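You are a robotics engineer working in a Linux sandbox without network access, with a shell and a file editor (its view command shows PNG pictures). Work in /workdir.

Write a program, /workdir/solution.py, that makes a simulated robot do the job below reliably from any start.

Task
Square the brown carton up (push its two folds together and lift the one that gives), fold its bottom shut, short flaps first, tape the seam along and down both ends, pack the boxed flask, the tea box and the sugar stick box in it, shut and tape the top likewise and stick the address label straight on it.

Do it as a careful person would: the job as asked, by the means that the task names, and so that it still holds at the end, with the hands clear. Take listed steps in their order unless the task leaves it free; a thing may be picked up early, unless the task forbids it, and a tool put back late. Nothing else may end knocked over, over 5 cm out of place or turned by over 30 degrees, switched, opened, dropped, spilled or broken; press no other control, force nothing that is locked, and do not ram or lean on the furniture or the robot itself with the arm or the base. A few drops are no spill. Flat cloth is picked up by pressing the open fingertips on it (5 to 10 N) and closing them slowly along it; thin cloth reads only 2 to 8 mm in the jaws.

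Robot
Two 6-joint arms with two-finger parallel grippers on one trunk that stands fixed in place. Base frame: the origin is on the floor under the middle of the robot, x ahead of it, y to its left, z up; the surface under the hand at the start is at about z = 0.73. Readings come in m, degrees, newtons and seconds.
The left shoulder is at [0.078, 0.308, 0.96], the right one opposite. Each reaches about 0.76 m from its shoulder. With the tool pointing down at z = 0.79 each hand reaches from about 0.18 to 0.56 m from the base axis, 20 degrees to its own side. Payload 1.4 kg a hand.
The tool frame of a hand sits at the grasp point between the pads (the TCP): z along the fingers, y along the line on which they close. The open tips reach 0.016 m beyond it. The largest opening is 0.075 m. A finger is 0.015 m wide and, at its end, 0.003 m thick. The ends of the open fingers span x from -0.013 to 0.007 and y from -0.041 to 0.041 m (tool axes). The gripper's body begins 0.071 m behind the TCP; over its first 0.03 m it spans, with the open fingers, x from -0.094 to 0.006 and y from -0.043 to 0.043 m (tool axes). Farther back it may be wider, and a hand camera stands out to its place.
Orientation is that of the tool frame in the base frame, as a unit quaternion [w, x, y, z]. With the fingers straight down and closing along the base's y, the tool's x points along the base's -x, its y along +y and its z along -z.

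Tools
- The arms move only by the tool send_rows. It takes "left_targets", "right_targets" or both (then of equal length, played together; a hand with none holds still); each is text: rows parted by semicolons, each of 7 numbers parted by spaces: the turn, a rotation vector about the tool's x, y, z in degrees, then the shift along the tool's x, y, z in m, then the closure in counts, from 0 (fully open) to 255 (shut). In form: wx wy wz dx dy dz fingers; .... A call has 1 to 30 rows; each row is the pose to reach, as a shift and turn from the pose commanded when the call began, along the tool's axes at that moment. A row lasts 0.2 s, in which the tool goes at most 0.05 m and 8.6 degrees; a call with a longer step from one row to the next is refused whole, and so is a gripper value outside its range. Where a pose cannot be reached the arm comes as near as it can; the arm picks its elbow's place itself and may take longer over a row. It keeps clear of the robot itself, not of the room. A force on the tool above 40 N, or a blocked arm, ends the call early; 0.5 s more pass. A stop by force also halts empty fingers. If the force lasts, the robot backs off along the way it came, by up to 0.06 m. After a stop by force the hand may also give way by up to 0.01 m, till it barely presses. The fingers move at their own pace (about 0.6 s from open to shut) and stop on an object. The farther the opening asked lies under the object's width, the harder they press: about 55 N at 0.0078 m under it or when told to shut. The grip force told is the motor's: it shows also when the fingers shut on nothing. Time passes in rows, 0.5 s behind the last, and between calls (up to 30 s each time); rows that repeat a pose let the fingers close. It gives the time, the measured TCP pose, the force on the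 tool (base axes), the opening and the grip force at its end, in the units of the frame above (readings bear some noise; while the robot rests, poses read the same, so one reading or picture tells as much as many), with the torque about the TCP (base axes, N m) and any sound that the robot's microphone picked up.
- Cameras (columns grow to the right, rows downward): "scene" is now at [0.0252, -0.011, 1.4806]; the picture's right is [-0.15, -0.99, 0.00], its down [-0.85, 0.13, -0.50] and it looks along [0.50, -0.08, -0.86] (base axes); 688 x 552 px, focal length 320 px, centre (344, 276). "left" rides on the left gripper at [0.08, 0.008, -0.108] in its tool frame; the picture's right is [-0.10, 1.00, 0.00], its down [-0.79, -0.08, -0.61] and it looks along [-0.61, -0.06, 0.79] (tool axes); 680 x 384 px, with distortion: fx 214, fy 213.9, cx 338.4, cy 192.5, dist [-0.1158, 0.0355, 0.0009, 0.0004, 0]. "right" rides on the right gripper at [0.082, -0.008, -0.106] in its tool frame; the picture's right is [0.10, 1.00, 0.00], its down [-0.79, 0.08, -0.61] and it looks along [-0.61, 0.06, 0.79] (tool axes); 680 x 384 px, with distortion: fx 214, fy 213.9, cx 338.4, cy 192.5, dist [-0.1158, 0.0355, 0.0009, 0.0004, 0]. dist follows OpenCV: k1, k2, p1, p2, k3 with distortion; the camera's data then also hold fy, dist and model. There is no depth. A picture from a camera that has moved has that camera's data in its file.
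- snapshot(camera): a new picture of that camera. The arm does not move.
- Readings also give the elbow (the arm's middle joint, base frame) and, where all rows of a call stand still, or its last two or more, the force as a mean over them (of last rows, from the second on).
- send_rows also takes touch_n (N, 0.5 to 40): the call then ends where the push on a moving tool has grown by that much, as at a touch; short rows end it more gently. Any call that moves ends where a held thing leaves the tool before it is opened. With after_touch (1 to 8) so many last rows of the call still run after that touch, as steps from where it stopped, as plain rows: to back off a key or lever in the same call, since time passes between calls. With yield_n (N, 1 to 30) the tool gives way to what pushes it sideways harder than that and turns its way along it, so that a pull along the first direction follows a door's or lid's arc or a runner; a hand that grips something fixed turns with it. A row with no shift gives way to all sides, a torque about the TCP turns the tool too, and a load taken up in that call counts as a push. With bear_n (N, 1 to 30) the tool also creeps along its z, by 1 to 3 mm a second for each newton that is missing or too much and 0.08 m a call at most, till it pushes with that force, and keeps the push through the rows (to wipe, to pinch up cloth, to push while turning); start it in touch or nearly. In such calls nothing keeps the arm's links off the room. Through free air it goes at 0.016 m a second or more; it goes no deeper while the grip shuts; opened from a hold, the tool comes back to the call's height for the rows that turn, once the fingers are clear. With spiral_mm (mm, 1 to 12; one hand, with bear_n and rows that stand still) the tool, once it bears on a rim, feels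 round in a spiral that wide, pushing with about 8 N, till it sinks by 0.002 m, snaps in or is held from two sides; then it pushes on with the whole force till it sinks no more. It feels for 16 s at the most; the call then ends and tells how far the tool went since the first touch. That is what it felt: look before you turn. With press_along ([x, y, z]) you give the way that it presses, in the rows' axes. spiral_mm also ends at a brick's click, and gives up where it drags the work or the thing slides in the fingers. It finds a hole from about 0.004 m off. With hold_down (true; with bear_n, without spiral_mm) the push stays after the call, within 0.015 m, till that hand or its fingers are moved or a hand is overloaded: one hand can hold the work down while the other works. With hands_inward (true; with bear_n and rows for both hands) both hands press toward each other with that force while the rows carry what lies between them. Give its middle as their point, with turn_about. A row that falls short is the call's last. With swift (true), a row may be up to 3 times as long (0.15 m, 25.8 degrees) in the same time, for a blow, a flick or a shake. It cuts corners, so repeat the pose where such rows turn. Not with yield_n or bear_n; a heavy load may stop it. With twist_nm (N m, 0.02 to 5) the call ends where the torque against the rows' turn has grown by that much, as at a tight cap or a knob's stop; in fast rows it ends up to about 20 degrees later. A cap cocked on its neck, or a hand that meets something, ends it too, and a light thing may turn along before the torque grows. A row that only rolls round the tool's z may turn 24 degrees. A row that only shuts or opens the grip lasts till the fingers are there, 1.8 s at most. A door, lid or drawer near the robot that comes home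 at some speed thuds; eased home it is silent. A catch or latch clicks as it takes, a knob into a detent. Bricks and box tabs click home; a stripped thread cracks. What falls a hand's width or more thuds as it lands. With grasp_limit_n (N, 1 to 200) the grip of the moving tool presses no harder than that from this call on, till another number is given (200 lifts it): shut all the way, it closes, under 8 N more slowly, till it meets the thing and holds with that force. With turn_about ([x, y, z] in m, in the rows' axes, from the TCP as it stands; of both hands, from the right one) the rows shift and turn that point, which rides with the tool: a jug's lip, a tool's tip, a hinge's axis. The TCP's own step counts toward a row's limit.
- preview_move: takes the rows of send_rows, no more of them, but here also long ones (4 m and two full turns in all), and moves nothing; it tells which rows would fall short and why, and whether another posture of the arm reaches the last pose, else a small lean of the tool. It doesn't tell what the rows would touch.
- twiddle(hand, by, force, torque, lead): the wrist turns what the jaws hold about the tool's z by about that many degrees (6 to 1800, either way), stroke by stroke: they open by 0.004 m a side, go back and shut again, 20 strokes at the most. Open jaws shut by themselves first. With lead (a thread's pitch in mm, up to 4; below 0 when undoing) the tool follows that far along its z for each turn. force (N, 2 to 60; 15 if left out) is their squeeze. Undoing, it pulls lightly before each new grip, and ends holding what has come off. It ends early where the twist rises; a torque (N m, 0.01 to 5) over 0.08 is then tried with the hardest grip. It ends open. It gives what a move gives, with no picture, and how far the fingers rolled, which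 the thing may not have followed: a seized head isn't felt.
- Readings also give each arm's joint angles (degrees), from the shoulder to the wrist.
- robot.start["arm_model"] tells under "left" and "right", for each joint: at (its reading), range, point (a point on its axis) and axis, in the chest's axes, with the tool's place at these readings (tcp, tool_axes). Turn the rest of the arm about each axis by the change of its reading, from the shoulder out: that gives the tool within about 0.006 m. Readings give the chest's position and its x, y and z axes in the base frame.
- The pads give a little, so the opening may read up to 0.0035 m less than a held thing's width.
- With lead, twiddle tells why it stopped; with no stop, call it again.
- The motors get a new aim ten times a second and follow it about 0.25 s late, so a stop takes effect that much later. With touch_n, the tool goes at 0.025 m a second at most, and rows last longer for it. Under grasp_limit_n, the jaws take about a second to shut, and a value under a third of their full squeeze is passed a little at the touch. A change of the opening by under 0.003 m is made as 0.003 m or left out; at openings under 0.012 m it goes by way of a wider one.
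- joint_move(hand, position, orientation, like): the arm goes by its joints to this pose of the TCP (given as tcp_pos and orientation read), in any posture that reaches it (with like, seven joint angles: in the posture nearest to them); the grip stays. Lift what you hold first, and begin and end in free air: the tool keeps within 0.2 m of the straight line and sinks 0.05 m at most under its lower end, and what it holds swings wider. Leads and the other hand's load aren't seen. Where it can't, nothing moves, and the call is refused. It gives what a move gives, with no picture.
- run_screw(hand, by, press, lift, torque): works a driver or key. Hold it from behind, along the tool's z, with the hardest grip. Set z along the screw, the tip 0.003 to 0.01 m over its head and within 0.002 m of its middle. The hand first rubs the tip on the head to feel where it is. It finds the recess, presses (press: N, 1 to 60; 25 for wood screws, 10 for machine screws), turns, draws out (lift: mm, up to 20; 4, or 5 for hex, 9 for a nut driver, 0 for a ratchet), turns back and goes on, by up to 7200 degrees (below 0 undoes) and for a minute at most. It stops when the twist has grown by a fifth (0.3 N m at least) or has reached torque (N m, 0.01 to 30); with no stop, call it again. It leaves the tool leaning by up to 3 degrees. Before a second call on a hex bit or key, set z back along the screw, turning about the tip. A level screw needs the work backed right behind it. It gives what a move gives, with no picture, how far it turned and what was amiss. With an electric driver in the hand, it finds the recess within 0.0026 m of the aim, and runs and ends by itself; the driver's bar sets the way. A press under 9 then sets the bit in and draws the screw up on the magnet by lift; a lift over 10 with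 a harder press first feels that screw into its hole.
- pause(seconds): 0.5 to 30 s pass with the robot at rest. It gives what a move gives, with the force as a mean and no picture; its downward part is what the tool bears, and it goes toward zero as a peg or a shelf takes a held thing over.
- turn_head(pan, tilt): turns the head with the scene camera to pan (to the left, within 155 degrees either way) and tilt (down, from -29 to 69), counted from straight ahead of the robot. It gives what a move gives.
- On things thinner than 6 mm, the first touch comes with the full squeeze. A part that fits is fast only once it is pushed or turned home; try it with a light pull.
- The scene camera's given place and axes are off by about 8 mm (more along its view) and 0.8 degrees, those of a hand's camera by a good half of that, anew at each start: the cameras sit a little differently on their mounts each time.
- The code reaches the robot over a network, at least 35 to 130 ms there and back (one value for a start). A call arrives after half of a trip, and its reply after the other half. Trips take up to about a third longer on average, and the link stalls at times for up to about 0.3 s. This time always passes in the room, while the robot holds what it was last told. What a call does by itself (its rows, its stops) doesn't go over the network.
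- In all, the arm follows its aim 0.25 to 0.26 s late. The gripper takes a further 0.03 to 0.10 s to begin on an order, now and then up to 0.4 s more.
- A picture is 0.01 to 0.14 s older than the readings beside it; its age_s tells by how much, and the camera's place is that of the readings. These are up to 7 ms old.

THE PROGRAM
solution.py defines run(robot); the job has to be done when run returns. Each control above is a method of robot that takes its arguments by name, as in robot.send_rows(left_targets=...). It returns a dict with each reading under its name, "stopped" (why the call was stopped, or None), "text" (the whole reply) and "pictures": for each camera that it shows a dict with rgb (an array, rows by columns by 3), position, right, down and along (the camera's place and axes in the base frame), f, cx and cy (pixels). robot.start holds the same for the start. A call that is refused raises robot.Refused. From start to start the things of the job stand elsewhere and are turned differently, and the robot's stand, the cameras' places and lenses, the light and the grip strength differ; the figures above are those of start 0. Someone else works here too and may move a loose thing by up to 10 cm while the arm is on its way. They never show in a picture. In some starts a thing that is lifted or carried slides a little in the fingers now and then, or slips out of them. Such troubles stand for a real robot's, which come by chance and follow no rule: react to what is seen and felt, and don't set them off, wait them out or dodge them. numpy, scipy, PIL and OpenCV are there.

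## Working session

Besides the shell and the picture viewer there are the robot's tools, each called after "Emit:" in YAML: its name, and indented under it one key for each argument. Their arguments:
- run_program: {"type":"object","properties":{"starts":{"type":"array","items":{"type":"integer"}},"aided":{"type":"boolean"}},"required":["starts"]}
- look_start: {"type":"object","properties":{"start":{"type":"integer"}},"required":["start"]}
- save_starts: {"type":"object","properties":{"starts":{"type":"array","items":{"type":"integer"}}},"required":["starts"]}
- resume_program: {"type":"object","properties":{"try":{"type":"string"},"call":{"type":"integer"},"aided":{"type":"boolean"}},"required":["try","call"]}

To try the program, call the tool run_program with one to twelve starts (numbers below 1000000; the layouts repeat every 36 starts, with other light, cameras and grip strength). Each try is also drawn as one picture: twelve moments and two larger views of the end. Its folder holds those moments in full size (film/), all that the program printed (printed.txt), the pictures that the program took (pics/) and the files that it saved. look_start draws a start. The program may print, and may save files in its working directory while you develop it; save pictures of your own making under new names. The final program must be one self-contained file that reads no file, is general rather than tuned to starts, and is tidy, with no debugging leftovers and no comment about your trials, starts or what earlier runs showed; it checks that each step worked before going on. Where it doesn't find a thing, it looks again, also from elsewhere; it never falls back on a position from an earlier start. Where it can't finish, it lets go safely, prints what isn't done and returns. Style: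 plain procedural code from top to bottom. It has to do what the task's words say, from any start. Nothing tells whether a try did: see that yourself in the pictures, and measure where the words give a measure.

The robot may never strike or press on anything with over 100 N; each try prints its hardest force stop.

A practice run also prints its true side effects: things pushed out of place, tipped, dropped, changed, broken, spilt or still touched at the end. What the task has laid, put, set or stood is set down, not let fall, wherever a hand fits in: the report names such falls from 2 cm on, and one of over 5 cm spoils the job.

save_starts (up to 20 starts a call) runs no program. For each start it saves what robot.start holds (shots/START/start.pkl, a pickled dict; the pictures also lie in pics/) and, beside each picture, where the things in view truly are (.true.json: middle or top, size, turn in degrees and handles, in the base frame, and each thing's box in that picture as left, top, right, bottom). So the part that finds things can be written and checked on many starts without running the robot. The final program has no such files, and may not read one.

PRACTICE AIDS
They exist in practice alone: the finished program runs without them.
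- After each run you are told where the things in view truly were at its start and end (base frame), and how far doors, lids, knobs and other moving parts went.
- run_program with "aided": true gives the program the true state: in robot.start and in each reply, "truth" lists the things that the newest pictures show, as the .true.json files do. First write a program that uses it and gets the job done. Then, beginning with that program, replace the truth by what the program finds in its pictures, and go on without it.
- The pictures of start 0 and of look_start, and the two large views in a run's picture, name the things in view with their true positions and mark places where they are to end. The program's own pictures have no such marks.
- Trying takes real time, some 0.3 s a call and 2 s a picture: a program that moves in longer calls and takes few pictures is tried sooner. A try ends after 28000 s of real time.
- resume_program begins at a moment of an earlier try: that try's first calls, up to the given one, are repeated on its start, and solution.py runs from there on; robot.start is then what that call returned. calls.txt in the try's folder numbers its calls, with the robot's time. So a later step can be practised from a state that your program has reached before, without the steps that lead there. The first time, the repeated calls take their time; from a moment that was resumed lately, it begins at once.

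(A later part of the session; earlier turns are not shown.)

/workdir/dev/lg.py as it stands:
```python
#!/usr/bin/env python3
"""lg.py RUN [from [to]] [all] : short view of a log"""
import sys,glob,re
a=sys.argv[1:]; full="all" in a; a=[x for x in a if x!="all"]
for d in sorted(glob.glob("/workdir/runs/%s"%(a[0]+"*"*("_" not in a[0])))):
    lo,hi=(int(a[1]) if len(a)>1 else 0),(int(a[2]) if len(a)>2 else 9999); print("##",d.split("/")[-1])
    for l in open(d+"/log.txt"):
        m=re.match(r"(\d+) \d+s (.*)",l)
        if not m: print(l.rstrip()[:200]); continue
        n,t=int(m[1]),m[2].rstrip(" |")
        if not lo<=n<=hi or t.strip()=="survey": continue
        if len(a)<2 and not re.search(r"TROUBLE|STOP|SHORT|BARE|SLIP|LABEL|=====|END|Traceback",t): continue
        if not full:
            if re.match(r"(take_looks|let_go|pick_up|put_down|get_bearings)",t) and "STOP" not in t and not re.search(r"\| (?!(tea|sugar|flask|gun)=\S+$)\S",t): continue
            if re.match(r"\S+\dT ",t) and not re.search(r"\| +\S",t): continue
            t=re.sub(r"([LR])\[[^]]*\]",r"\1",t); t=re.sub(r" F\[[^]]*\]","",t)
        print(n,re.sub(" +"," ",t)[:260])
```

Emit:
run_program:
  starts: [189,187,185,186]
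  aided: true

```text
start 189: the program ran to its end; ended at 998 s after 511 calls; force stops 0; side effects: none; picture: runs/139_start189/film.png
truly, at the start (base frame, m): boxed flask middle [0.378, 0.195, 0.757], turned -90.0 degrees; brown carton inside top [0.487, -0.056, 0.818], turned -95.0 degrees; tea box middle [0.504, 0.3, 0.751], turned 173.0 degrees; sugar stick box middle [0.498, 0.122, 0.747], turned 0.0 degrees; address label middle [0.613, 0.21, 0.805], turned -90.0 degrees; brown carton front bottom flap middle [0.438, -0.051, 0.732], turned to 0.0 degrees (shut 90.0, open 0.0); brown carton left bottom flap middle [0.445, -0.016, 0.739], turned to 0.0 degrees (shut 90.0, open 0.0); brown carton back bottom flap middle [0.422, -0.22, 0.742], turned to 0.0 degrees (shut 90.0, open 0.0); brown carton left wall middle [0.535, -0.025, 0.739], turned to 2.0 degrees (shut 90.0, open 0.0); brown carton back wall middle [0.516, -0.229, 0.742], turned to 178.0 degrees (shut 90.0, open 0.0); brown carton left top flap middle [0.624, -0.033, 0.739], turned to 0.0 degrees (shut 90.0, open 0.0); brown carton back top flap middle [0.609, -0.238, 0.742], turned to 0.0 degrees (shut 90.0, open 0.0)
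truly, at the end (base frame, m): brown carton middle [0.459, -0.233, 0.782], turned 150.0 degrees; boxed flask middle [0.548, -0.119, 0.764], turned -31.0 degrees; brown carton inside top [0.502, -0.158, 0.738], turned 150.0 degrees; tea box middle [0.503, -0.156, 0.758], turned 148.0 degrees; sugar stick box middle [0.516, -0.231, 0.755], turned -37.0 degrees; address label middle [0.613, 0.21, 0.805], turned -90.0 degrees; red tape gun middle [0.433, -0.497, 0.759], turned 64.0 degrees
truly, parts that move: brown carton front bottom flap turns from 90 (shut) to 0 (open) degrees: 0 at the start, -1.5 to 90.3 on the way, 90 at the end; brown carton left bottom flap turns from 90 (shut) to 0 (open) degrees: 0 at the start, 0 to 120 on the way, 89.7 at the end; brown carton back bottom flap turns from 90 (shut) to 0 (open) degrees: 0 at the start, -7.1 to 90.3 on the way, 90 at the end; brown carton left wall turns from 90 (shut) to 0 (open) degrees: 2 at the start, 2 to 110 on the way, 87.7 at the end; brown carton back wall turns from 90 (shut) to 0 (open) degrees: 178 at the start, 70 to 178 on the way, 92.2 at the end; brown carton left top flap turns from 90 (shut) to 0 (open) degrees: 0 at the start, -8.4 to 115.2 on the way, 89.8 at the end; brown carton back top flap turns from 90 (shut) to 0 (open) degrees: 0 at the start, -1.6 to 90.3 on the way, 53.1 at the end; brown carton front top flap turns from 90 (shut) to 0 (open) degrees: 0 at the start, -0.9 to 76.3 on the way, 40.5 at the end
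Trying to shut and tape the top: stopped in row 15 (left hand): the arm was blocked (arm near the other arm); the commanded pose is now the measured one.
Trying to shut and tape the top: stopped in row 15 (left hand): the arm was blocked (arm near the other arm); the commanded pose is now the measured one.
Trying to shut and tape the top: stopped in row 15 (left hand): the arm was blocked (arm near the other arm); the commanded pose is now the measured one.
Trying to shut and tape the top: stopped in row 14 (left hand): the arm was blocked (arm near the other arm); the commanded pose is now the measured one.
Not done: shut and tape the top, put the gun back, stick the label on.

start 187: the program ran to its end; ended at 825 s after 453 calls; force stops 0; side effects: none; picture: runs/139_start187/film.png
truly, at the start (base frame, m): brown carton middle [0.433, -0.155, 0.732], turned -85.0 degrees; boxed flask middle [0.375, 0.236, 0.757], turned 98.0 degrees; brown carton inside top [0.388, -0.159, 0.818], turned -85.0 degrees; tea box middle [0.51, 0.205, 0.751], turned 96.0 degrees; sugar stick box middle [0.418, 0.051, 0.747], turned 24.0 degrees; address label middle [0.653, 0.177, 0.805], turned -79.0 degrees; brown carton front bottom flap middle [0.339, -0.163, 0.732], turned to 0.0 degrees (shut 90.0, open 0.0); brown carton left bottom flap middle [0.34, -0.128, 0.739], turned to 0.0 degrees (shut 90.0, open 0.0); brown carton left wall middle [0.429, -0.12, 0.739], turned to 2.0 degrees (shut 90.0, open 0.0); brown carton back bottom flap middle [0.354, -0.332, 0.742], turned to 0.0 degrees (shut 90.0, open 0.0); brown carton back wall middle [0.448, -0.324, 0.742], turned to 178.0 degrees (shut 90.0, open 0.0); brown carton left top flap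 middle [0.519, -0.111, 0.739], turned to 0.0 degrees (shut 90.0, open 0.0); brown carton front top flap middle [0.526, -0.146, 0.732], turned to 0.0 degrees (shut 90.0, open 0.0); brown carton back top flap middle [0.541, -0.315, 0.742], turned to 0.0 degrees (shut 90.0, open 0.0)
truly, at the end (base frame, m): brown carton middle [0.443, -0.202, 0.782], turned 150.0 degrees; brown carton inside top [0.486, -0.127, 0.738], turned 150.0 degrees; sugar stick box middle [0.5, -0.201, 0.755], turned -27.0 degrees; address label middle [0.653, 0.177, 0.805], turned -79.0 degrees; red tape gun middle [0.423, -0.504, 0.759], turned 54.0 degrees
truly, parts that move: brown carton front bottom flap turns from 90 (shut) to 0 (open) degrees: 0 at the start, -1.3 to 90.3 on the way, 90 at the end; brown carton left bottom flap turns from 90 (shut) to 0 (open) degrees: 0 at the start, 0 to 124.2 on the way, 89.7 at the end; brown carton left wall turns from 90 (shut) to 0 (open) degrees: 2 at the start, 2 to 105.6 on the way, 90.5 at the end; brown carton back bottom flap turns from 90 (shut) to 0 (open) degrees: 0 at the start, -8.2 to 90.3 on the way, 90 at the end; brown carton back wall turns from 90 (shut) to 0 (open) degrees: 178 at the start, 74.4 to 178 on the way, 89.5 at the end; brown carton left top flap turns from 90 (shut) to 0 (open) degrees: 0 at the start, -2 to 110.3 on the way, 90 at the end; brown carton front top flap turns from 90 (shut) to 0 (open) degrees: 0 at the start, -3.2 to 90.3 on the way, 90.2 at the end; brown carton back top flap turns from 90 (shut) to 0 (open) degrees: 0 at the start, -1.5 to 90.3 on the way, 90.2 at the end
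Trying to pack the flask: the carton was moved.

start 185: the program ran to its end; ended at 885 s after 490 calls; force stops 0; side effects: none; picture: runs/139_start185/film.png
truly, at the start (base frame, m): brown carton middle [0.471, -0.166, 0.732], turned -96.0 degrees; boxed flask middle [0.371, 0.077, 0.757], turned -84.0 degrees; brown carton inside top [0.427, -0.161, 0.818], turned -96.0 degrees; tea box middle [0.565, 0.171, 0.751], turned -99.0 degrees; sugar stick box middle [0.512, 0.023, 0.747], turned -8.0 degrees; address label middle [0.649, 0.028, 0.805], turned -103.0 degrees; brown carton front bottom flap middle [0.378, -0.156, 0.732], turned to 0.0 degrees (shut 90.0, open 0.0); brown carton left bottom flap middle [0.386, -0.121, 0.739], turned to 0.0 degrees (shut 90.0, open 0.0); brown carton back bottom flap middle [0.361, -0.325, 0.742], turned to 0.0 degrees (shut 90.0, open 0.0); brown carton left wall middle [0.475, -0.131, 0.739], turned to 2.0 degrees (shut 90.0, open 0.0); brown carton back wall middle [0.454, -0.335, 0.742], turned to 178.0 degrees (shut 90.0, open 0.0); brown carton left top flap middle [0.564, -0.14, 0.739], turned to 0.0 degrees (shut 90.0, open 0.0); brown carton back top flap middle [0.547, -0.344, 0.742], turned to 0.0 degrees (shut 90.0, open 0.0)
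truly, at the end (base frame, m): brown carton middle [0.372, -0.276, 0.866], turned -17.0 degrees; boxed flask middle [0.515, 0.315, 0.757], turned -9.0 degrees; brown carton inside top [0.397, -0.193, 0.911], turned -17.0 degrees; tea box middle [0.594, 0.184, 0.751], turned 2.0 degrees; sugar stick box middle [0.371, 0.262, 0.747], turned -14.0 degrees; address label middle [0.649, 0.028, 0.805], turned -103.0 degrees; red tape gun middle [0.416, -0.486, 0.759], turned 66.0 degrees; brown carton front bottom flap middle [0.384, -0.235, 0.917], turned to 90.2 degrees (shut 90.0, open 0.0); brown carton front top flap middle [0.372, -0.275, 0.773], turned to 0.9 degrees (shut 90.0, open 0.0); brown carton left bottom flap middle [0.324, -0.173, 0.913], turned to 90.0 degrees (shut 90.0, open 0.0); brown carton left wall middle [0.283, -0.159, 0.866], turned to 87.9 degrees (shut 90.0, open 0.0)
truly, parts that move: brown carton front bottom flap turns from 90 (shut) to 0 (open) degrees: 0 at the start, -1.6 to 90.3 on the way, 90.2 at the end; brown carton left bottom flap turns from 90 (shut) to 0 (open) degrees: 0 at the start, 0 to 149 on the way, 90 at the end; brown carton back bottom flap turns from 90 (shut) to 0 (open) degrees: 0 at the start, -7.6 to 90.3 on the way, 90.3 at the end; brown carton left wall turns from 90 (shut) to 0 (open) degrees: 2 at the start, 2 to 110 on the way, 87.9 at the end; brown carton back wall turns from 90 (shut) to 0 (open) degrees: 178 at the start, 70 to 178 on the way, 92.1 at the end; brown carton left top flap turns from 90 (shut) to 0 (open) degrees: 0 at the start, 0 to 5.1 on the way, 0.8 at the end; brown carton back top flap turns from 90 (shut) to 0 (open) degrees: 0 at the start, -1.5 to 3 on the way, 2.1 at the end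; brown carton front top flap turns from 90 (shut) to 0 (open) degrees: 0 at the start, 0 to 9.1 on the way, 0.9 at the end
Trying to square the carton: the fingers don't get down beside the sugar.
Trying to shut and tape the bottom: the tape has a gap.
Starting the strip: the tape doesn't take hold.
Trying to shut and tape the bottom: the tape has a gap.
Trying to lay it on its end: the right hand doesn't get there.
Trying to lay it on its end: the right hand doesn't get there.
Trying to lay it on its end: the right hand doesn't get there.
Trying to lay it on its end: the right hand doesn't get there.
Not done: lay it on its end, stand it upright, pack the flask, pack the tea, pack the sugar, shut and tape the top, put the gun back, stick the label on.

start 186: the program ran to its end; ended at 826 s after 439 calls; force stops 0; side effects: none; picture: runs/139_start186/film.png
truly, at the start (base frame, m): brown carton middle [0.516, -0.155, 0.732], turned -93.0 degrees; boxed flask middle [0.447, 0.199, 0.757], turned -94.0 degrees; brown carton inside top [0.472, -0.153, 0.818], turned -93.0 degrees; tea box middle [0.618, 0.25, 0.751], turned -66.0 degrees; sugar stick box middle [0.577, 0.067, 0.747], turned -2.0 degrees; address label middle [0.692, 0.1, 0.805], turned -84.0 degrees; brown carton front bottom flap middle [0.422, -0.15, 0.732], turned to 0.0 degrees (shut 90.0, open 0.0); brown carton left bottom flap middle [0.428, -0.116, 0.739], turned to 0.0 degrees (shut 90.0, open 0.0); brown carton back bottom flap middle [0.414, -0.32, 0.742], turned to 0.0 degrees (shut 90.0, open 0.0); brown carton left wall middle [0.518, -0.12, 0.739], turned to 2.0 degrees (shut 90.0, open 0.0); brown carton back wall middle [0.507, -0.325, 0.742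], turned to 178.0 degrees (shut 90.0, open 0.0); brown carton front top flap middle [0.61, -0.16, 0.732], turned to 0.0 degrees (shut 90.0, open 0.0); brown carton left top flap middle [0.608, -0.125, 0.739], turned to 0.0 degrees (shut 90.0, open 0.0); brown carton back top flap middle [0.601, -0.33, 0.742], turned to 0.0 degrees (shut 90.0, open 0.0)
truly, at the end (base frame, m): brown carton middle [0.463, -0.227, 0.782], turned 151.0 degrees; brown carton inside top [0.505, -0.151, 0.738], turned 151.0 degrees; sugar stick box middle [0.513, -0.218, 0.755], turned -34.0 degrees; address label middle [0.692, 0.1, 0.805], turned -84.0 degrees; red tape gun middle [0.465, -0.45, 0.759], turned 65.0 degrees
truly, parts that move: brown carton front bottom flap turns from 90 (shut) to 0 (open) degrees: 0 at the start, -2.1 to 90.3 on the way, 90 at the end; brown carton left bottom flap turns from 90 (shut) to 0 (open) degrees: 0 at the start, 0 to 117.7 on the way, 89.8 at the end; brown carton back bottom flap turns from 90 (shut) to 0 (open) degrees: 0 at the start, -7.2 to 90.3 on the way, 90 at the end; brown carton left wall turns from 90 (shut) to 0 (open) degrees: 2 at the start, 2 to 106 on the way, 87.7 at the end; brown carton back wall turns from 90 (shut) to 0 (open) degrees: 178 at the start, 74 to 178 on the way, 92.3 at the end; brown carton front top flap turns from 90 (shut) to 0 (open) degrees: 0 at the start, -4.1 to 90.3 on the way, 90.2 at the end; brown carton left top flap turns from 90 (shut) to 0 (open) degrees: 0 at the start, -7.6 to 115.1 on the way, 90 at the end; brown carton back top flap turns from 90 (shut) to 0 (open) degrees: 0 at the start, -1.5 to 90.3 on the way, 90.2 at the end
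Trying to square the carton: the sugar was moved.
```

```bash
cd /workdir && python3 dev/lg.py 139_start189; python3 dev/lg.py 139_start185
```

```text
## 139_start189
0 ===== 0 find the things real 0s
30 ===== 1 square the carton real 43s
98 ===== 2 stand it bottom up real 186s
110 ===== 3 shut and tape the bottom real 215s
183  SLIP [3,0,2] -7.0 err[-1,-7,-8] tilt 89.4 err[3,-1,-4] tilt 96.4 true 96
233  BARE 0
235  BARE 0
236 ===== 4 lay it on its end real 559s
251 ===== 5 stand it upright real 594s
263 ===== 6 pack the flask real 623s
283 ===== 7 pack the tea real 666s
303 ===== 8 pack the sugar real 706s
324 ===== 9 shut and tape the top real 755s
369 hold_shut:1846 |L e[0,0,0] r0 o44.7 |R e[3,6,16] r3 o0.0 | kt=81 ft=56 STOP stopped in row 15 (left hand): the arm was blocked (arm near the other arm); the commanded pose is now the measured one
377 ===== 9 shut and tape the top real 946s
414 hold_shut:1846 |L e[0,0,0] r0 o44.5 |R e[4,6,16] r3 o0.0 | kt=82 ft=57 STOP stopped in row 15 (left hand): the arm was blocked (arm near the other arm); the commanded pose is now the measured one
422 ===== 9 shut and tape the top real 1084s
459 hold_shut:1846 |L e[0,0,0] r0 o44.5 |R e[1,7,15] r2 o0.0 | kt=82 ft=58 STOP stopped in row 15 (left hand): the arm was blocked (arm near the other arm); the commanded pose is now the measured one
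467 ===== 9 shut and tape the top real 1217s
504 hold_shut:1846 |L e[0,0,0] r0 o44.5 |R e[5,6,16] r2 o0.0 | kt=81 ft=56 STOP stopped in row 14 (left hand): the arm was blocked (arm near the other arm); the commanded pose is now the measured one
511 END real 1338s
## 139_start185
0 ===== 0 find the things real 0s
30 ===== 1 square the carton real 44s
36 TROUBLE pick_up:1126 the fingers don't get down beside the sugar
40 ===== 1 square the carton real 65s
126 ===== 2 stand it bottom up real 241s
138 ===== 3 shut and tape the bottom real 269s
211  SLIP [-2,0,-10] -2.1 err[5,7,5] tilt 89.6 err[1,1,3] tilt 91.7 true 91
257  BARE 0
259  BARE 30
260 TROUBLE shut_and_tape:2091 the tape has a gap
262 ===== 3 shut and tape the bottom real 606s
266  BARE 0
268  BARE 30
292  SLIP [-3,0,-9] -1.7 err[4,7,5] tilt 89.6 err[1,0,2] tilt 91.3 true 91
315  SLIP [-2,0,-8] -1.1 err[3,5,4] tilt 89.8 err[0,-1,1] tilt 90.9 true 91
357  BARE 0
359  BARE 18
360 TROUBLE shut_and_tape:2091 the tape has a gap
362 ===== 3 shut and tape the bottom real 875s
366  BARE 0
368  BARE 18
392  SLIP [-5,0,-13] -0.8 err[5,9,8] tilt 90.0 err[1,-2,3] tilt 90.7 true 91
436  BARE 0
438  BARE 0
439 ===== 4 lay it on its end real 1073s
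444 SHORT lay_on_end:1628 right row 8 (row 8: the arm would meet the robot's body; short by 0.029 m and 6.0 degrees)
445 SHORT lay_on_end:1628 right row 1 (row 1: the arm would meet the robot's body; short by 0.034 m and 7.0 degrees)
446 SHORT lay_on_end:1628 right row 1 (row 1: the arm would meet the robot's body; short by 0.027 m and 6.0 degrees)
452 ===== 4 lay it on its end real 1093s
457 SHORT lay_on_end:1628 right row 8 (row 8: the arm would meet the robot's body; short by 0.029 m and 6.0 degrees)
458 SHORT lay_on_end:1628 right row 1 (row 1: the arm would meet the robot's body; short by 0.033 m and 7.0 degrees)
459 SHORT lay_on_end:1628 right row 1 (row 1: the arm would meet the robot's body; short by 0.038 m and 8.0 degrees)
465 ===== 4 lay it on its end real 1114s
470 SHORT lay_on_end:1628 right row 8 (row 8: the arm would meet the robot's body; short by 0.028 m and 6.0 degrees)
471 SHORT lay_on_end:1628 right row 1 (row 1: the arm would meet the robot's body; short by 0.033 m and 7.0 degrees)
472 SHORT lay_on_end:1628 right row 1 (row 1: the arm would meet the robot's body; short by 0.039 m and 8.0 degrees)
478 ===== 4 lay it on its end real 1134s
483 SHORT lay_on_end:1628 right row 8 (row 8: the arm would meet the robot's body; short by 0.029 m and 6.0 degrees)
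484 SHORT lay_on_end:1628 right row 1 (row 1: the arm would meet the robot's body; short by 0.033 m and 7.0 degrees)
485 SHORT lay_on_end:1628 right row 1 (row 1: the arm would meet the robot's body; short by 0.026 m and 6.0 degrees)
487 SHORT let_go:1197 right row 4 (row 4: the arm would meet the robot's body; short by 0.015 m and 0.0 degrees)
490 END real 1151s
```

```bash
cd /workdir && python3 dev/lg.py 139_start189 324 378 all; sed -n 1846p solution.py; ls runs/139_start189/dbg | grep -E "^3[5-7]"
```

```text
## 139_start189
324 pack:2177T |L[201,561,1020] e[1,1,0] r0 F[3,3,1] o75.0
324 ===== 9 shut and tape the top real 755s
325  carton prepare:2431 upright 0.84 [439,38] 49 sh1 err [1,2] 0
326  plan 0.1s
328  carton fold_short_flaps:1744 upright 0.84 [438,38] 49 sh1 err [0,2] 0
329 square_by_short_flaps:1728T |L[336,103,976] e[1,-1,2] r0 F[0,1,-1] o75.0
330 square_by_short_flaps:1728T |R[518,-56,976] e[-2,-2,1] r0 F[-3,-1,-1] o75.0
332 square_by_short_flaps:1730 |L[335,103,907] e[0,-2,2] r0 F[0,1,1] o75.0 |R[521,-55,909] e[1,-1,4] r1 F[3,2,1] o75.0 | C=[381,-30,782,139,90]
333 square_by_short_flaps:1735 |L[333,106,905] e[-2,2,0] r1 F[0,-1,2] o3.3 |R[519,-54,905] e[-1,0,0] r0 F[1,0,1] o3.1
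334 square_by_short_flaps:1737 |L[429,-41,905] e[1,9,-2] r2 F[-1,1,0] o3.2 |R[449,-290,906] e[0,3,-1] r1 F[6,4,1] o3.1 | flask=[517,-177,764,-86,0] in=[458,-163,738,94,0] tea=[462,-162,758,92,0] sugar=[407,-213,755,-92,0]
335 square_by_short_flaps:1739 |L[429,-49,957] e[1,2,2] r1 F[-2,3,-1] o40.1 |R[448,-291,951] e[-1,2,-3] r0 F[-2,0,-1] o40.1
336 fold_short_flaps:1757 |L[423,8,922] e[0,-1,5] r1 F[0,0,2] o75.0 |R[455,-353,920] e[1,-1,2] r0 F[0,1,1] o75.0
337 fold_short_flaps:1759 |L[430,-67,847] e[1,-4,-2] r1 F[-1,-1,4] o75.0 |R[450,-282,854] e[2,-1,4] r1 F[-1,0,6] o75.0 | lt=78 rt=92
338 fold_short_flaps:1760 |L[425,-57,823] e[-4,4,-3] r2 F[0,-1,6] o75.0 |R[450,-286,828] e[2,-4,2] r1 F[-1,2,7] o75.0 | lt=115 rt=115
339 fold_short_flaps:1763 |L[426,-48,965] e[-1,-1,-6] r1 F[-4,3,-3] o75.0 |R[449,-294,966] e[0,2,-4] r0 F[-1,0,-1] o75.0 | lt=59 rt=61
340  carton fold_long_flaps:1799 upright 0.80 [459,-156] 4 sh1 C=[372,-169,782,94,90]
341 fold_long_flaps:1800T |L[534,12,941] e[0,-2,5] r0 F[2,-1,1] o60.0
342 fold_long_flaps:1801T |R[430,-102,975] e[0,-2,0] r1 F[1,1,-1] o0.0
344 fold_long_flaps:1804 |R[418,-112,917] e[0,0,1] r1 F[-4,0,0] o0.0
345 fold_long_flaps:1806 |R[413,-94,841] e[-4,6,2] r1 F[0,2,4] o0.0 | flask=[514,-181,764,-84,0] tea=[458,-168,758,95,0] sugar=[405,-221,755,-90,0] C=[368,-179,782,96,90] lt=88 rt=95
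346 pinch_long_flap:1768 |L[535,-46,908] e[-2,0,3] r0 F[-6,4,0] o60.0 |R e[-4,6,2] r1 F[1,3,5] o0.0
347 pinch_long_flap:1769 |L[532,-49,909] e[-5,-3,3] r1 F[-1,-1,1] o2.7 |R e[-2,6,1] r1 F[0,3,4] o0.0
348 roll_long_flap:1792 |L[476,-54,882] e[-5,-4,2] r2 F[-2,0,6] o2.7 |R e[0,6,1] r1 F[1,3,4] o0.0 | flask=[519,-187,764,-86,0] tea=[463,-171,758,92,0] C=[373,-178,782,94,90] kt=50
349 fold_long_flaps:1813 |L e[-8,-6,2] r2 F[-2,-1,4] o2.7 |R[435,-165,962] e[0,1,-3] r1 F[-4,2,-2] o0.0 | flask=[514,-190,764,-87,0] tea=[459,-175,758,92,0] sugar=[403,-225,755,-93,0] C=[369,-180,782,93,90] lt=85 rt=88
350 roll_long_flap:1792 |L[462,-57,860] e[-7,-5,1] r2 F[-2,-1,1] o2.7 | kt=71
351 fold_long_flaps:1815 |L e[-7,-5,0] r2 F[-1,-1,3] o2.7 |R[481,-162,898] e[0,0,3] r0 F[-6,0,-1] o0.0
352 fold_long_flaps:1816 |L[462,-57,860] e[-7,-6,1] r2 F[-1,1,0] o2.7 |R[478,-166,868] e[-3,-4,-3] r2 F[0,1,5] o0.0
353 fold_long_flaps:1818 |L[464,8,855] e[0,0,-4] r1 F[1,-1,1] o13.8 |R e[-3,-4,-3] r2 F[-1,-1,5] o0.0
354 fold_long_flaps:1819 |R[474,-166,852] e[-7,-4,-10] r3 F[0,1,4] o0.0 | kt=87 lt=89
355  carton fold_long_flaps:1821 upright 0.79 [456,-173] 4 sh-1
356 fold_long_flaps:1822 |L[357,-16,917] e[0,1,0] r0 F[3,-1,0] o60.3 |R e[-7,-5,-10] r3 F[0,0,4] o0.0
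357 pinch_long_flap:1768 |L[360,-81,909] e[-1,1,2] r0 F[-1,1,0] o60.3 |R e[-7,-5,-10] r3 F[0,2,4] o0.0
358 pinch_long_flap:1769 |L[360,-83,911] e[-2,0,3] r1 F[-1,2,1] o2.7 |R e[-7,-5,-10] r3 F[-1,0,4] o0.0
359 roll_long_flap:1792 |L[426,-79,855] e[-5,-2,-4] r1 F[-4,0,4] o2.7 |R e[-6,-5,-12] r2 F[0,1,4] o0.0 | ft=71
360 fold_long_flaps:1825 |L e[-5,-2,-4] r1 F[-2,-1,3] o2.6 |R[454,-265,982] e[-1,1,0] r1 F[2,0,0] o0.0 | kt=83
361 steer:1775 |L[401,-118,856] e[-4,-1,3] r2 F[2,0,1] o2.6 | flask=[546,-110,764,-29,0] tea=[503,-148,758,150,0] sugar=[516,-223,755,-35,0] C=[460,-228,782,151,90] kt=88 ft=76
362  carton hold_shut:1837 upright 0.83 [490,-147] 62 sh1
363 hold_shut:1838T |L e[-4,-1,3] r2 F[1,0,1] o2.6 |R[530,-156,932] e[-2,-3,1] r1 F[1,-1,0] o0.0
364 hold_shut:1839 |L e[-4,-1,3] r2 F[1,0,0] o2.6 |R[532,-155,875] e[0,-1,4] r1 F[1,0,1] o0.0
365 hold_shut:1841 |L[402,-119,862] e[-2,0,2] r1 F[0,2,3] o2.6 |R[526,-154,850] e[-5,0,-8] r2 F[0,0,7] o0.0 | ft=71
366 hold_shut:1843 |L[363,-98,876] e[0,0,-3] r1 F[1,-1,-3] o14.6 |R e[-5,0,-8] r2 F[0,0,8] o0.0
367 hold_shut:1844 |R[527,-154,845] e[-5,-1,3] r1 F[1,0,16] o0.0
368  carton hold_shut:1845 upright 0.84 [500,-153] 62 sh1
369 hold_shut:1846 |L[393,-100,897] e[0,0,0] r0 F[1,-3,0] o44.7 |R e[3,6,16] r3 F[0,0,2] o0.0 | kt=81 ft=56 STOP stopped in row 15 (left hand): the arm was blocked (arm near the other arm); the commanded pose is now the measured one
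371 let_go:1197 |L[367,-83,966] e[0,3,-3] r1 F[1,0,-2] o59.6 |R e[4,6,16] r3 F[-1,0,2] o0.0 | ft=47
372 let_go:1197 |R[508,-187,904] e[-7,-1,-15] r4 F[1,0,-3] o15.0 | kt=52 ft=40
374 stand_back:2490T |L[202,562,1021] e[2,2,1] r0 F[0,-2,-2] o74.6
376 stand_back:2490T |R[201,-562,1019] e[1,-2,-1] r0 F[-1,2,-3] o74.7
377  carton recognise_carton:974 upright 0.81 [497,-151] 62 sh-1 upright:0.81
377 ===== 9 shut and tape the top real 946s
378  carton prepare:2431 upright 0.82 [496,-151] 62 sh-1
    move("left", astride(box, 0.05, 0, 0.06), astride(box, 0.04), astride(box, 0.012), speed=0.1)
355_scene_fold_long_flaps.jpg
362_scene_hold_shut.jpg
368_scene_hold_shut.jpg
370_scene_hold_shut_1846.jpg
377_scene_recognise_carton.jpg
378_scene_prepare.jpg
379_scene_prepare.jpg
```

```bash
cd /workdir && cat src/4_erect.py
```

```text
# ---------------------------------------------------------------- squaring and turning the carton

# The flat carton gives only to a push right at the level of its creases. Each hand gets an edge of a fingertip to that
# level by standing its other finger on the table.
SPAN = 0.41
LEFT_EDGE = np.array([0, -0.003, 0.016])
RIGHT_EDGE = np.array([0, 0.0128, 0.016])
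FOR_TURNING = {"left": (-0.035, 0.16, 0.008, -50), "right": (0, -0.08, 0.013, 0)}
FOR_SLIDING = {"right": (0, 0, 0.012, 0)}
KEPT_FREE = (on_table(0.04, 0), 0, (0.284, 0.86, 0.14))  # the robot stops a hand that comes this near to its plate
SKID = {"lying": (0.018, -0.01, 0), "on end": (-0.014, 0, 0)}  # how far a carton slides, ahead and to the left, as it comes to stand


def at_left_fold(flat, out=0.0, rise=0.0, push=0.0, down=0.0):
    centre, yaw = flat[:2]
    v, R = heading(yaw + 90), tool(yaw - 68, 50, -90)
    edge = centre + (SPAN / 2 + out) * v + (0.0037 + rise) * Z
    return way(edge - R @ LEFT_EDGE, R, 0, -push * v - down * Z, edge)


def at_right_fold(flat, span, tilt, push=0.0, down=0.0, rise=0.0):
    """The finger's edge `span` from the left fold, on a line tilted up from the table, pushing toward that fold."""
    centre, yaw = flat[:2]
    v, R = heading(yaw + 90), tool(yaw + 68, 67, 90)
    edge = centre + (SPAN / 2 - span * cos(tilt)) * v + (0.01 + span * sin(tilt) + rise) * Z
    return way(edge - R @ RIGHT_EDGE, R, 0.019, push * (cos(tilt) * v - sin(tilt) * Z) - down * Z, edge)


def opened_to(flat, angle):
    """The side of the right hand's shut fingers leads the lifted fold to where the walls stand at this angle."""
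    centre, yaw = flat[:2]
    v, lean = heading(yaw + 90), np.interp(angle, (60, 105, 125), (5, 33, 40))
    across, up = 0.237 + 0.167 * cos(angle), 0.167 * sin(angle)
    slope = np.interp(angle, (90, 120), (np.degrees(np.arctan2(up, across)), 85))
    R = turn(Z, yaw) @ turn(X, -lean) @ turn(Y, -np.interp(lean, (20, 40), (8, 22))) @ tool(0, 90)
    point = centre + (SPAN / 2 - across) * v + (0.008 + up) * Z
    return way(point - R @ [0, 0.007, 0.006], R, 0, 3 * (cos(slope) * v - sin(slope) * Z), point)


def tube_of(flat):
    return flat[0] + 0.1 * heading(flat[1] + 90), flat[1]


def turning_ease(places, things):
    return min(ease(hand, [dragging(place, spot, rise) for place in places for rise in (0, 0.06)], things) for hand, spot in FOR_TURNING.items())


def squaring_zone(flat):
    return flat[0] + 0.055 * heading(flat[1] + 90), flat[1], (0.273, SPAN + 0.11, 0.18)


def squaring_ratings(things):
    """What a place for squaring is rated by: the room for the carton, for each hand, and for standing it up afterwards."""
    def pushed(place):
        return place[0] + 0.018 * heading(place[1] + 90), place[1]

    def left(flat):
        return [at_left_fold(flat, 0, 0, 6, 5), at_left_fold(flat, 0.07, 0.06), at_left_fold(flat, 0.14, 0.18)]

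    def right(flat):
        return [at_right_fold(flat, SPAN + 0.035, 0), at_right_fold(flat, SPAN, 20, 18), opened_to(flat, 105), opened_to(flat, 145)]

    return (lambda place: clear(squaring_zone(place), things, 0.08),
            lambda place: ease("left", left(pushed(place)), [*things, KEPT_FREE]),
            lambda place: ease("right", right(pushed(place)), things),
            lambda place: standing_ease("lying", tube_of(place), PLAN["shut bottom up"], things)[0])


def pop_open(flat):
    """Pushes the two folds together and lifts the right one till the walls part.
    Returns where the carton then lies, and how far out the left hand stands."""
    yaw, v = flat[1], heading(flat[1] + 90)
    flat, clear_of = (flat[0] + 0.018 * v, yaw), SPAN + 0.035
    travel("left", at_left_fold(flat, 0, 0.06))
    travel("right", at_right_fold(flat, clear_of, 0, rise=0.06))
    confirm_carton()
    follow({"left": [at_left_fold(flat, 0, 0.015)], "right": [at_right_fold(flat, clear_of, 0, rise=0.015)]}, speed=0.1, grasp_limit_n=200)
    trim(*HANDS)
    follow({"left": [at_left_fold(flat), at_left_fold(flat, down=5)],
            "right": [at_right_fold(flat, clear_of, 0), at_right_fold(flat, clear_of, 0, down=2.5)]}, speed=0.04)
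    rise = lag("right")[2]
    move("right", at_right_fold(flat, SPAN, 0, 1, 0.5, rise), at_right_fold(flat, SPAN, 0, 8, 1, rise), speed=0.04)
    fold = point_of("right", RIGHT_EDGE) + SPAN * v
    out = (point_of("left", LEFT_EDGE) - fold) @ v
    check(-0.015 < out < 0.025, "the fingers aren't at the folds")
    flat = (flat[0] + ((fold - flat[0]) @ v - SPAN / 2) * v, yaw)
    follow({"left": [at_left_fold(flat, out, 0, 3, 5)] * 4, "right": [at_right_fold(flat, SPAN, tilt, 9, -0.5) for tilt in (2, 8, 14, 20)]}, speed=0.1)
    for push in range(11, 28, 2):
        follow({"left": [at_left_fold(flat, out, 0, 0.4 * push, 4)] * 6, "right": [at_right_fold(flat, SPAN, 20, push, -0.5)] * 6}, speed=0.08)
        if np.linalg.norm(point_of("right", RIGHT_EDGE) - fold) < SPAN - 0.02:
            return flat, out
    follow({"left": [at_left_fold(flat, out, 0, 2, 4)] * 3, "right": [at_right_fold(flat, SPAN, tilt, 7) for tilt in (20, 10, 0)]}, speed=0.1)
    raise Trouble("the folds don't give")


def over_fold(flat, out, first):
    """Leads the lifted fold on from the angle `first` to well past square, so that it springs back to about square."""
    angles = np.linspace(first, 102, 6)
    follow({"left": [at_left_fold(flat, out, 0, 2, 3)] * 6, "right": [opened_to(flat, angle) for angle in angles]}, speed=0.06)
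    move("left", at_left_fold(flat, out + 0.003), at_left_fold(flat, 0.07, 0.06), at_left_fold(flat, 0.14, 0.18))
    THINGS.pop("flat", None)
    note_carton("lying", (flat[0] + 0.085 * heading(flat[1] + 90), flat[1]))
    move("right", *[opened_to(flat, angle) for angle in (*range(115, 146, 10), 145, *range(140, 80, -10))], speed=0.06)
    p, R = pose("right")
    move("right", way(p - 0.05 * heading(flat[1] + 90) + 0.05 * Z, R), speed=0.08)
    rest(*HANDS)
    recognise_carton()


def slide_flat(goal, spots):
    drag(THINGS["flat"], goal, spots, 5)
    THINGS["flat"] = (*goal, THINGS["flat"][2])
    rest(*HANDS)
    survey("flat")


def place_flat():
    """Slides the flat carton to where it is squared, if need be by way of a place where both hands reach it to turn it."""
    (centre, yaw), roomy = PLAN["square"], PLAN["turn"][0]
    for _ in range(7):
        flat, things = THINGS["flat"], obstacles("flat")
        if abs(flat[1] - yaw) > 5:
            goals = [(spot, yaw) for spot in (centre, roomy) if turning_ease((flat, (spot, yaw)), things) > -0.1]
            slide_flat(*((goals[0], FOR_TURNING) if goals else ((roomy, flat[1]), FOR_SLIDING)))
        else:
            PLAN.pop("square at this yaw", None)
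            goal = choose("square at this yaw", *centre[:2], flat[1], (0,), *squaring_ratings(things), span=0.03, step=0.01)
            now, then = (min(rating(place) for rating in squaring_ratings(things)) for place in (flat, goal))
            if now > min(then - 0.2, 0.5):
                return
            slide_flat(goal, FOR_SLIDING)


def square_carton():
    if STATE["form"] == "lying":
        (centre, yaw), angle = find_carton(), max(80 + STATE["shear"], 5)
        flat = (centre - 0.0815 * heading(yaw + 90), yaw)
        travel("left", at_left_fold(flat, 0.008, 0.04))
        travel("right", opened_to((flat[0] - 0.03 * heading(yaw + 90) + 0.03 * Z, yaw), angle))
        move("left", at_left_fold(flat, 0.008), at_left_fold(flat, 0.008, down=3), speed=0.05)
        move("right", opened_to((flat[0] - 0.03 * heading(yaw + 90), yaw), angle), speed=0.06)
        over_fold(flat, 0.003, angle)
        return
    prepare("flat")
    place_flat()
    over_fold(*pop_open(THINGS["flat"]), 60)


def foot_of(form, start, goal, part):
    """A lying carton's far lower edge, when that has slid this part of the way to where the carton is to stand."""
    depth, _, high = LYING[form]
    foot = goal[0] - turn(Z, goal[1]) @ (SKID[form] + (high / 2 - 0.002) * X)
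    return blend((on_table(*start[0][:2]) + depth / 2 * heading(start[1]), start[1]), (foot, goal[1]), part)


def trail(form, start, goal):
    """Footprints of the lower part of the carton while it is stood up."""
    stages = [(*foot_of(form, start, goal, part), behind, ahead) for part, behind, ahead in ((0.15, 0.11, 0.05), (0.45, 0.08, 0.07), (0.8, 0.05, 0.1))]
    return [(foot + (ahead - behind) / 2 * heading(yaw), yaw, (ahead + behind, LYING[form][1], 0.075)) for foot, yaw, behind, ahead in stages]


def standing_up(form, start, goal, swing, k, pitch, flap, part, rise=0.0, back=0.0, width=0.0):
    """The right hand on the upper near flap of a lying carton, which is tipped by `k` about its far lower edge while that
    edge slides `part` of the way. The hand is pitched by `pitch` and swung by `swing`, the flap raised by `flap`."""
    (depth, _, high), (foot, yaw) = LYING[form], foot_of(form, start, goal, part)
    hinge = (depth - FLAP) * (sin(k) * Z - cos(k) * X) + (high - 0.004) * (cos(k) * Z + sin(k) * X)
    p = foot + rise * Z + turn(Z, yaw) @ (hinge + 0.07 * (sin(flap) * Z - cos(flap) * X) + back * (sin(pitch) * Z - cos(pitch) * X))
    return way(p, turn(Z, yaw) @ turn(Y, pitch) @ tool(swing, 0, -90), width, 0.5 * Z * (k > 0))


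def standing_ease(form, start, goal, things, first=0):
    """How well the right hand can stand the carton up, and its best swing for that."""
    stages = ((0, 34, 0, 0, 0, 0.045, 0.05), (0, 34, 0, 0), (42, 42, 42, 0.4), (64, 64, 64, 1, 0.008), (78, 66, 66, 1), (90, 54, 88, 1, 0.02, 0.035, WIDE))[first:]
    return max((ease("right", [standing_up(form, start, goal, swing, *stage) for stage in stages], things) - abs(swing - 20) / 300, swing)
               for swing in (0, 10, 20, 35, 50, 62))


def clasping(hand, place, out, rise=0.0, push=0.0):
    """Shut fingertips low on a side wall of the lying carton."""
    (depth, width, _), side = LYING[STATE["form"]], SIDE[hand]
    R, outward = tool(place[1] - 68 * side, 45, -90 * side), side * heading(place[1] + 90)
    tip = on_table(*place[0][:2]) + (FLAP + 0.052 - depth / 2) * heading(place[1]) + (width / 2 + 0.004 + out) * outward + (0.02 + rise) * Z
    return way(tip - R @ TIP, R, 0.0, -push * outward, tip)


def shift_lying(start, goal):
    """Slides the lying carton between both hands to where the right hand can stand it up, and returns how it then lies."""
    form, things = STATE["form"], obstacles("carton")

    def at(part, *stage):
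        return lambda hand: clasping(hand, blend(start, roomy, part), *stage)

    PLAN.pop("lying", None)
    roomy = choose("lying", *start[0][:2], start[1], (0, -10, 10), lambda place: 0.3 + clear(carton_at(form, place), things, 0.08),
                   lambda place: 0.3 + min(ease(hand, [clasping(hand, place, 0), clasping(hand, place, 0.05, 0.04)], things) for hand in HANDS),
                   lambda place: standing_ease(form, place, goal, things)[0])
    for hand in HANDS:
        travel(hand, at(0, 0.06, 0.05)(hand))
    confirm_carton()
    both(at(0, 0.025), speed=0.08)
    trim(*HANDS)
    both(*[at(part, 0, 0, 3) for part in (0, 0.5, 1)], at(1, 0), at(1, 0.06, 0.05), speed=0.05, spin=20)
    note_carton(form, roomy)
    rest(*HANDS)
    return find_carton()


def stand_up(goal):
    """Pinches the upper near flap and stands the carton on its far end. `goal` has the yaw of the way it tips."""
    form, start = STATE["form"], find_carton()
    if standing_ease(form, start, goal, obstacles("carton"))[0] < -0.35:
        start = shift_lying(start, goal)
    swing = standing_ease(form, start, goal, obstacles("carton"))[1]

    def at(*stage):
        return standing_up(form, start, goal, swing, *stage)

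    travel("right", at(0, 34, 0, 0, 0, 0.045, 0.05))
    confirm_carton()
    move("right", at(0, 34, 0, 0, 0, 0, 0.05), *[at(0, 34, 5, 0, 0, 0, 0.014)] * 3, at(22, 34, 27, 0, 0, 0, 0.014), speed=0.1, grasp_limit_n=15)
    move("right", at(22, 34, 30, 0))
    check(opening("right") > 0.0015, "the flap isn't in the jaws")
    move("right", at(34, 34, 34, 0.1, 0.004), at(42, 42, 42, 0.4, 0.012), at(55, 55, 55, 0.8, 0.012), at(64, 64, 64, 1, 0.008), speed=0.12, spin=30)
    move("right", at(66, 66, 66, 1, -0.002), at(78, 66, 66, 1, -0.002), speed=0.06, spin=25)
    note_carton(*(("bottom up", goal) if form == "lying" else ("upright", (goal[0], goal[1] + 90))))
    move("right", *[at(78, 66, 72, 1, 0, 0, 0.02)] * 2, at(84, 64, 84, 1, 0, 0, 0.03), at(90, 62, 92, 1, 0, 0, 0.04),
         at(90, 62, 86, 1, 0, 0, WIDE), at(90, 54, 88, 1, 0.02, 0.035, WIDE), speed=0.06)
    rest("right")
    recognise_carton()


def stand_bottom_up():
    prepare()
    stand_up(PLAN["shut bottom up"])


HIGH_HOLD = ((0, 0.045, 0.035), (0, 0, 0.035, 3))
LOW_HOLD = ((0, 0.028, 0.005), (0, 0, 0, 5))
TIPPING = ((10, 0, 0.005, 5), (25, 0, 0.005, 5), (45, 0, 0.005, 5), (60, 0, 0.025, 5), (90, 0, 0.062, 5))


def pivot(start, goal, k):
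    """The spot under the pinch at the near end of the bottom-up carton, and the way to its far end, toward which it is tipped by `k`."""
    first, last = on_table(*start[0][:2]) + 0.1 * heading(start[1] + 90), goal[0] + 0.04 * heading(goal[1])
    return first + (last - first) * min(k / 70, 1), np.interp(k, (25, 70), (start[1] - 90, goal[1]))


def swept(start, goal):
    """Footprints of the lower part of the carton on its way."""
    stages = [(*pivot(start, goal, k), ahead) for k, ahead in ((15, 0.204), (30, 0.176), (50, 0.14), (70, 0.13))]
    return [(near + (ahead - 0.03) / 2 * heading(yaw), yaw, (ahead + 0.03, 0.177, 0.08)) for near, yaw, ahead in stages]


def tumbling(hand, start, goal, k, out=0.0, rise=0.0, push=0.0):
    """A hand's outer finger on a long wall at that pinch."""
    side, (near, yaw) = SIDE[hand], pivot(start, goal, k)
    outward = side * heading(yaw + 90)
    R = turn(Z, yaw) @ turn(Y, np.interp(k, (0, 90), (22, 84) if side > 0 else (44, 76)) - 90) @ turn(X, -side * 42) @ tool(0, 90)
    tip = near + (0.2235 * sin(k) + 0.128 * cos(k) + rise) * Z + (0.0885 + out) * outward
    return way(tip - R @ [-0.003, side * WIDE / 2, 0.016], R, WIDE, -push * outward + 0.4 * Z * (k > 0), tip)


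def tumbling_ease(start, goal, stages, things):
    return min(ease(hand, [tumbling(hand, start, goal, *stage) for stage in stages], things) for hand in HANDS)


def lay_on_end():
    """Lifts the near end of the bottom-up carton between both hands till it hangs, and sets it down on its far end.
    Where the hands have no room for that, they first slide it by a higher hold."""
    prepare()
    start, roomy, goal = find_carton(), PLAN["lift"], PLAN["on end"]

    def at(*stage, place=None):
        return lambda hand: tumbling(hand, place or start, goal, *stage)

    for hand in HANDS:
        travel(hand, at(*HIGH_HOLD[0])(hand))
    confirm_carton()
    if apart(start, roomy) > 0.01:
        both(at(0, 0.015, 0.035), at(*HIGH_HOLD[1]), at(*HIGH_HOLD[1], place=blend(start, roomy, 0.5)),
             *[at(0, out, 0.035, push, place=roomy) for out, push in ((0, 3), (0, 0), (0.04, 0))], speed=0.05)
        note_carton("bottom up", roomy, SHUT)
        start = find_carton()
    both(at(*LOW_HOLD[0]), at(0, 0.015), speed=0.12, grasp_limit_n=200)
    trim(*HANDS)
    both(at(*LOW_HOLD[1]), speed=0.06)
    both(*[at(*stage) for stage in TIPPING], speed=0.08, spin=30)
    STATE["last"] = STATE["robot"].pause(seconds=1.5)
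    both(at(90, 0, -0.006, 5), speed=0.05)
    untrim(*HANDS)
    both(at(90), at(90, 0.02), at(90, 0.05, 0.03), speed=0.1)
    note_carton("on end", goal)
    rest(*HANDS)
    recognise_carton()


def stand_upright():
    prepare()
    stand_up((PLAN["pack"][0], PLAN["pack"][1] - 90))
```

```bash
cd /workdir && cat dev/mont.py | head -30; python3 dev/mont.py b189 2 2 crop=200,80,520,340 runs/139_start189/dbg/368_scene_hold_shut.jpg runs/139_start189/dbg/370_scene_hold_shut_1846.jpg; python3 dev/lg.py 139_start189 140 182 all | grep -E "hold_shut|steer|carton"; python3 dev/lg.py 139_start189 0 30 all | grep calib
```

```text
#!/usr/bin/env python3
"""mont.py out cols scale [crop=x0,y0,x1,y1] files..."""
import sys, os
from PIL import Image, ImageDraw
out, cols, scale = sys.argv[1], int(sys.argv[2]), float(sys.argv[3])
fs = sys.argv[4:]; crop = None; ims = []
for f in fs:
    if f.startswith('crop='):
        crop = tuple(map(int, f[5:].split(','))) if f[5:] else None; continue
    im = Image.open(f).convert('RGB')
    if crop: im = im.crop(crop)
    im = im.resize((int(im.width*scale), int(im.height*scale)), Image.LANCZOS)
    ImageDraw.Draw(im).text((3, 3), os.path.basename(f), fill=(255, 0, 0)); ims.append(im)
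w, h = max(i.width for i in ims), max(i.height for i in ims)
W = Image.new('RGB', (w*min(cols, len(ims)), h*((len(ims)+cols-1)//cols)))
for i, im in enumerate(ims): W.paste(im, (i % cols*w, i//cols*h))
W.save('/workdir/v/'+out+'.png'); print(W.size)
(1280, 520)
141  carton fold_long_flaps:1799 bottom up 0.83 [432,-127] 5 sh-0 err [1,3] 1
156  carton fold_long_flaps:1821 bottom up 0.84 [433,-134] 5 sh-5 err [-1,-3] 1
162 steer:1775 |L[385,-92,939] e[1,0,4] r1 F[1,0,2] o2.6 | in=[483,-125,911,-32,0] fb=76
163  carton hold_shut:1837 bottom up 0.84 [485,-128] 59 sh-4 err [2,-3] 1
164 hold_shut:1838T |L e[1,0,4] r1 F[2,0,2] o2.6 |R[526,-138,1014] e[-1,-2,1] r1 F[-7,-2,-3] o0.0
165 hold_shut:1839 |L e[1,0,4] r1 F[2,0,1] o2.6 |R[528,-138,957] e[1,-1,4] r1 F[1,0,1] o0.0
166 hold_shut:1841 |L[384,-93,944] e[1,1,3] r1 F[1,0,1] o2.6 |R[524,-137,934] e[-3,-1,-5] r1 F[0,1,5] o0.0 | kb=88 fb=71
167 hold_shut:1843 |L[345,-70,956] e[1,1,-5] r1 F[2,-1,0] o13.6 |R e[-4,1,-5] r1 F[0,0,6] o0.0
168 hold_shut:1844 |R[526,-132,929] e[-1,5,5] r1 F[-2,0,15] o0.0
169  carton hold_shut:1845 bottom up 0.86 [485,-125] 59 sh-2 err [2,-3] 1
170 hold_shut:1846 |L[401,-78,958] e[-1,-3,11] r1 F[2,-4,5] o43.6 |R e[-1,4,5] r1 F[-1,0,14] o0.0
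171 hold_shut:1847 |L[401,-77,934] e[-1,-2,-4] r0 F[-5,4,15] o43.6 |R[531,-129,933] e[5,5,9] r3 F[-1,-1,2] o0.0 | in=[483,-121,911,-32,0] fb=90
172 hold_shut:1850 |L e[-1,-2,-4] r1 F[-3,3,16] o43.6 |R[526,-132,978] e[-1,2,-6] r1 F[-4,0,-2] o0.0
173 hold_shut:1851T |L e[-1,-2,-4] r1 F[-3,2,17] o43.6 |R[202,-561,1019] e[2,-1,-1] r1 F[2,-2,2] o74.8
174  carton hold_shut:1853 bottom up 0.85 [485,-124] 58 sh-6 C=[437,-195,866,-32,90]
18  calib left [0.1,0.6,0.0,2.6,-1.2,-0.0] [8,8,2] [1,0,6,-2,-5,-4]
30  calib right [-1.4,0.9,0.0,2.1,-2.0,-0.1] [6,3,3] [2,-1,4,-7,8,5]
```

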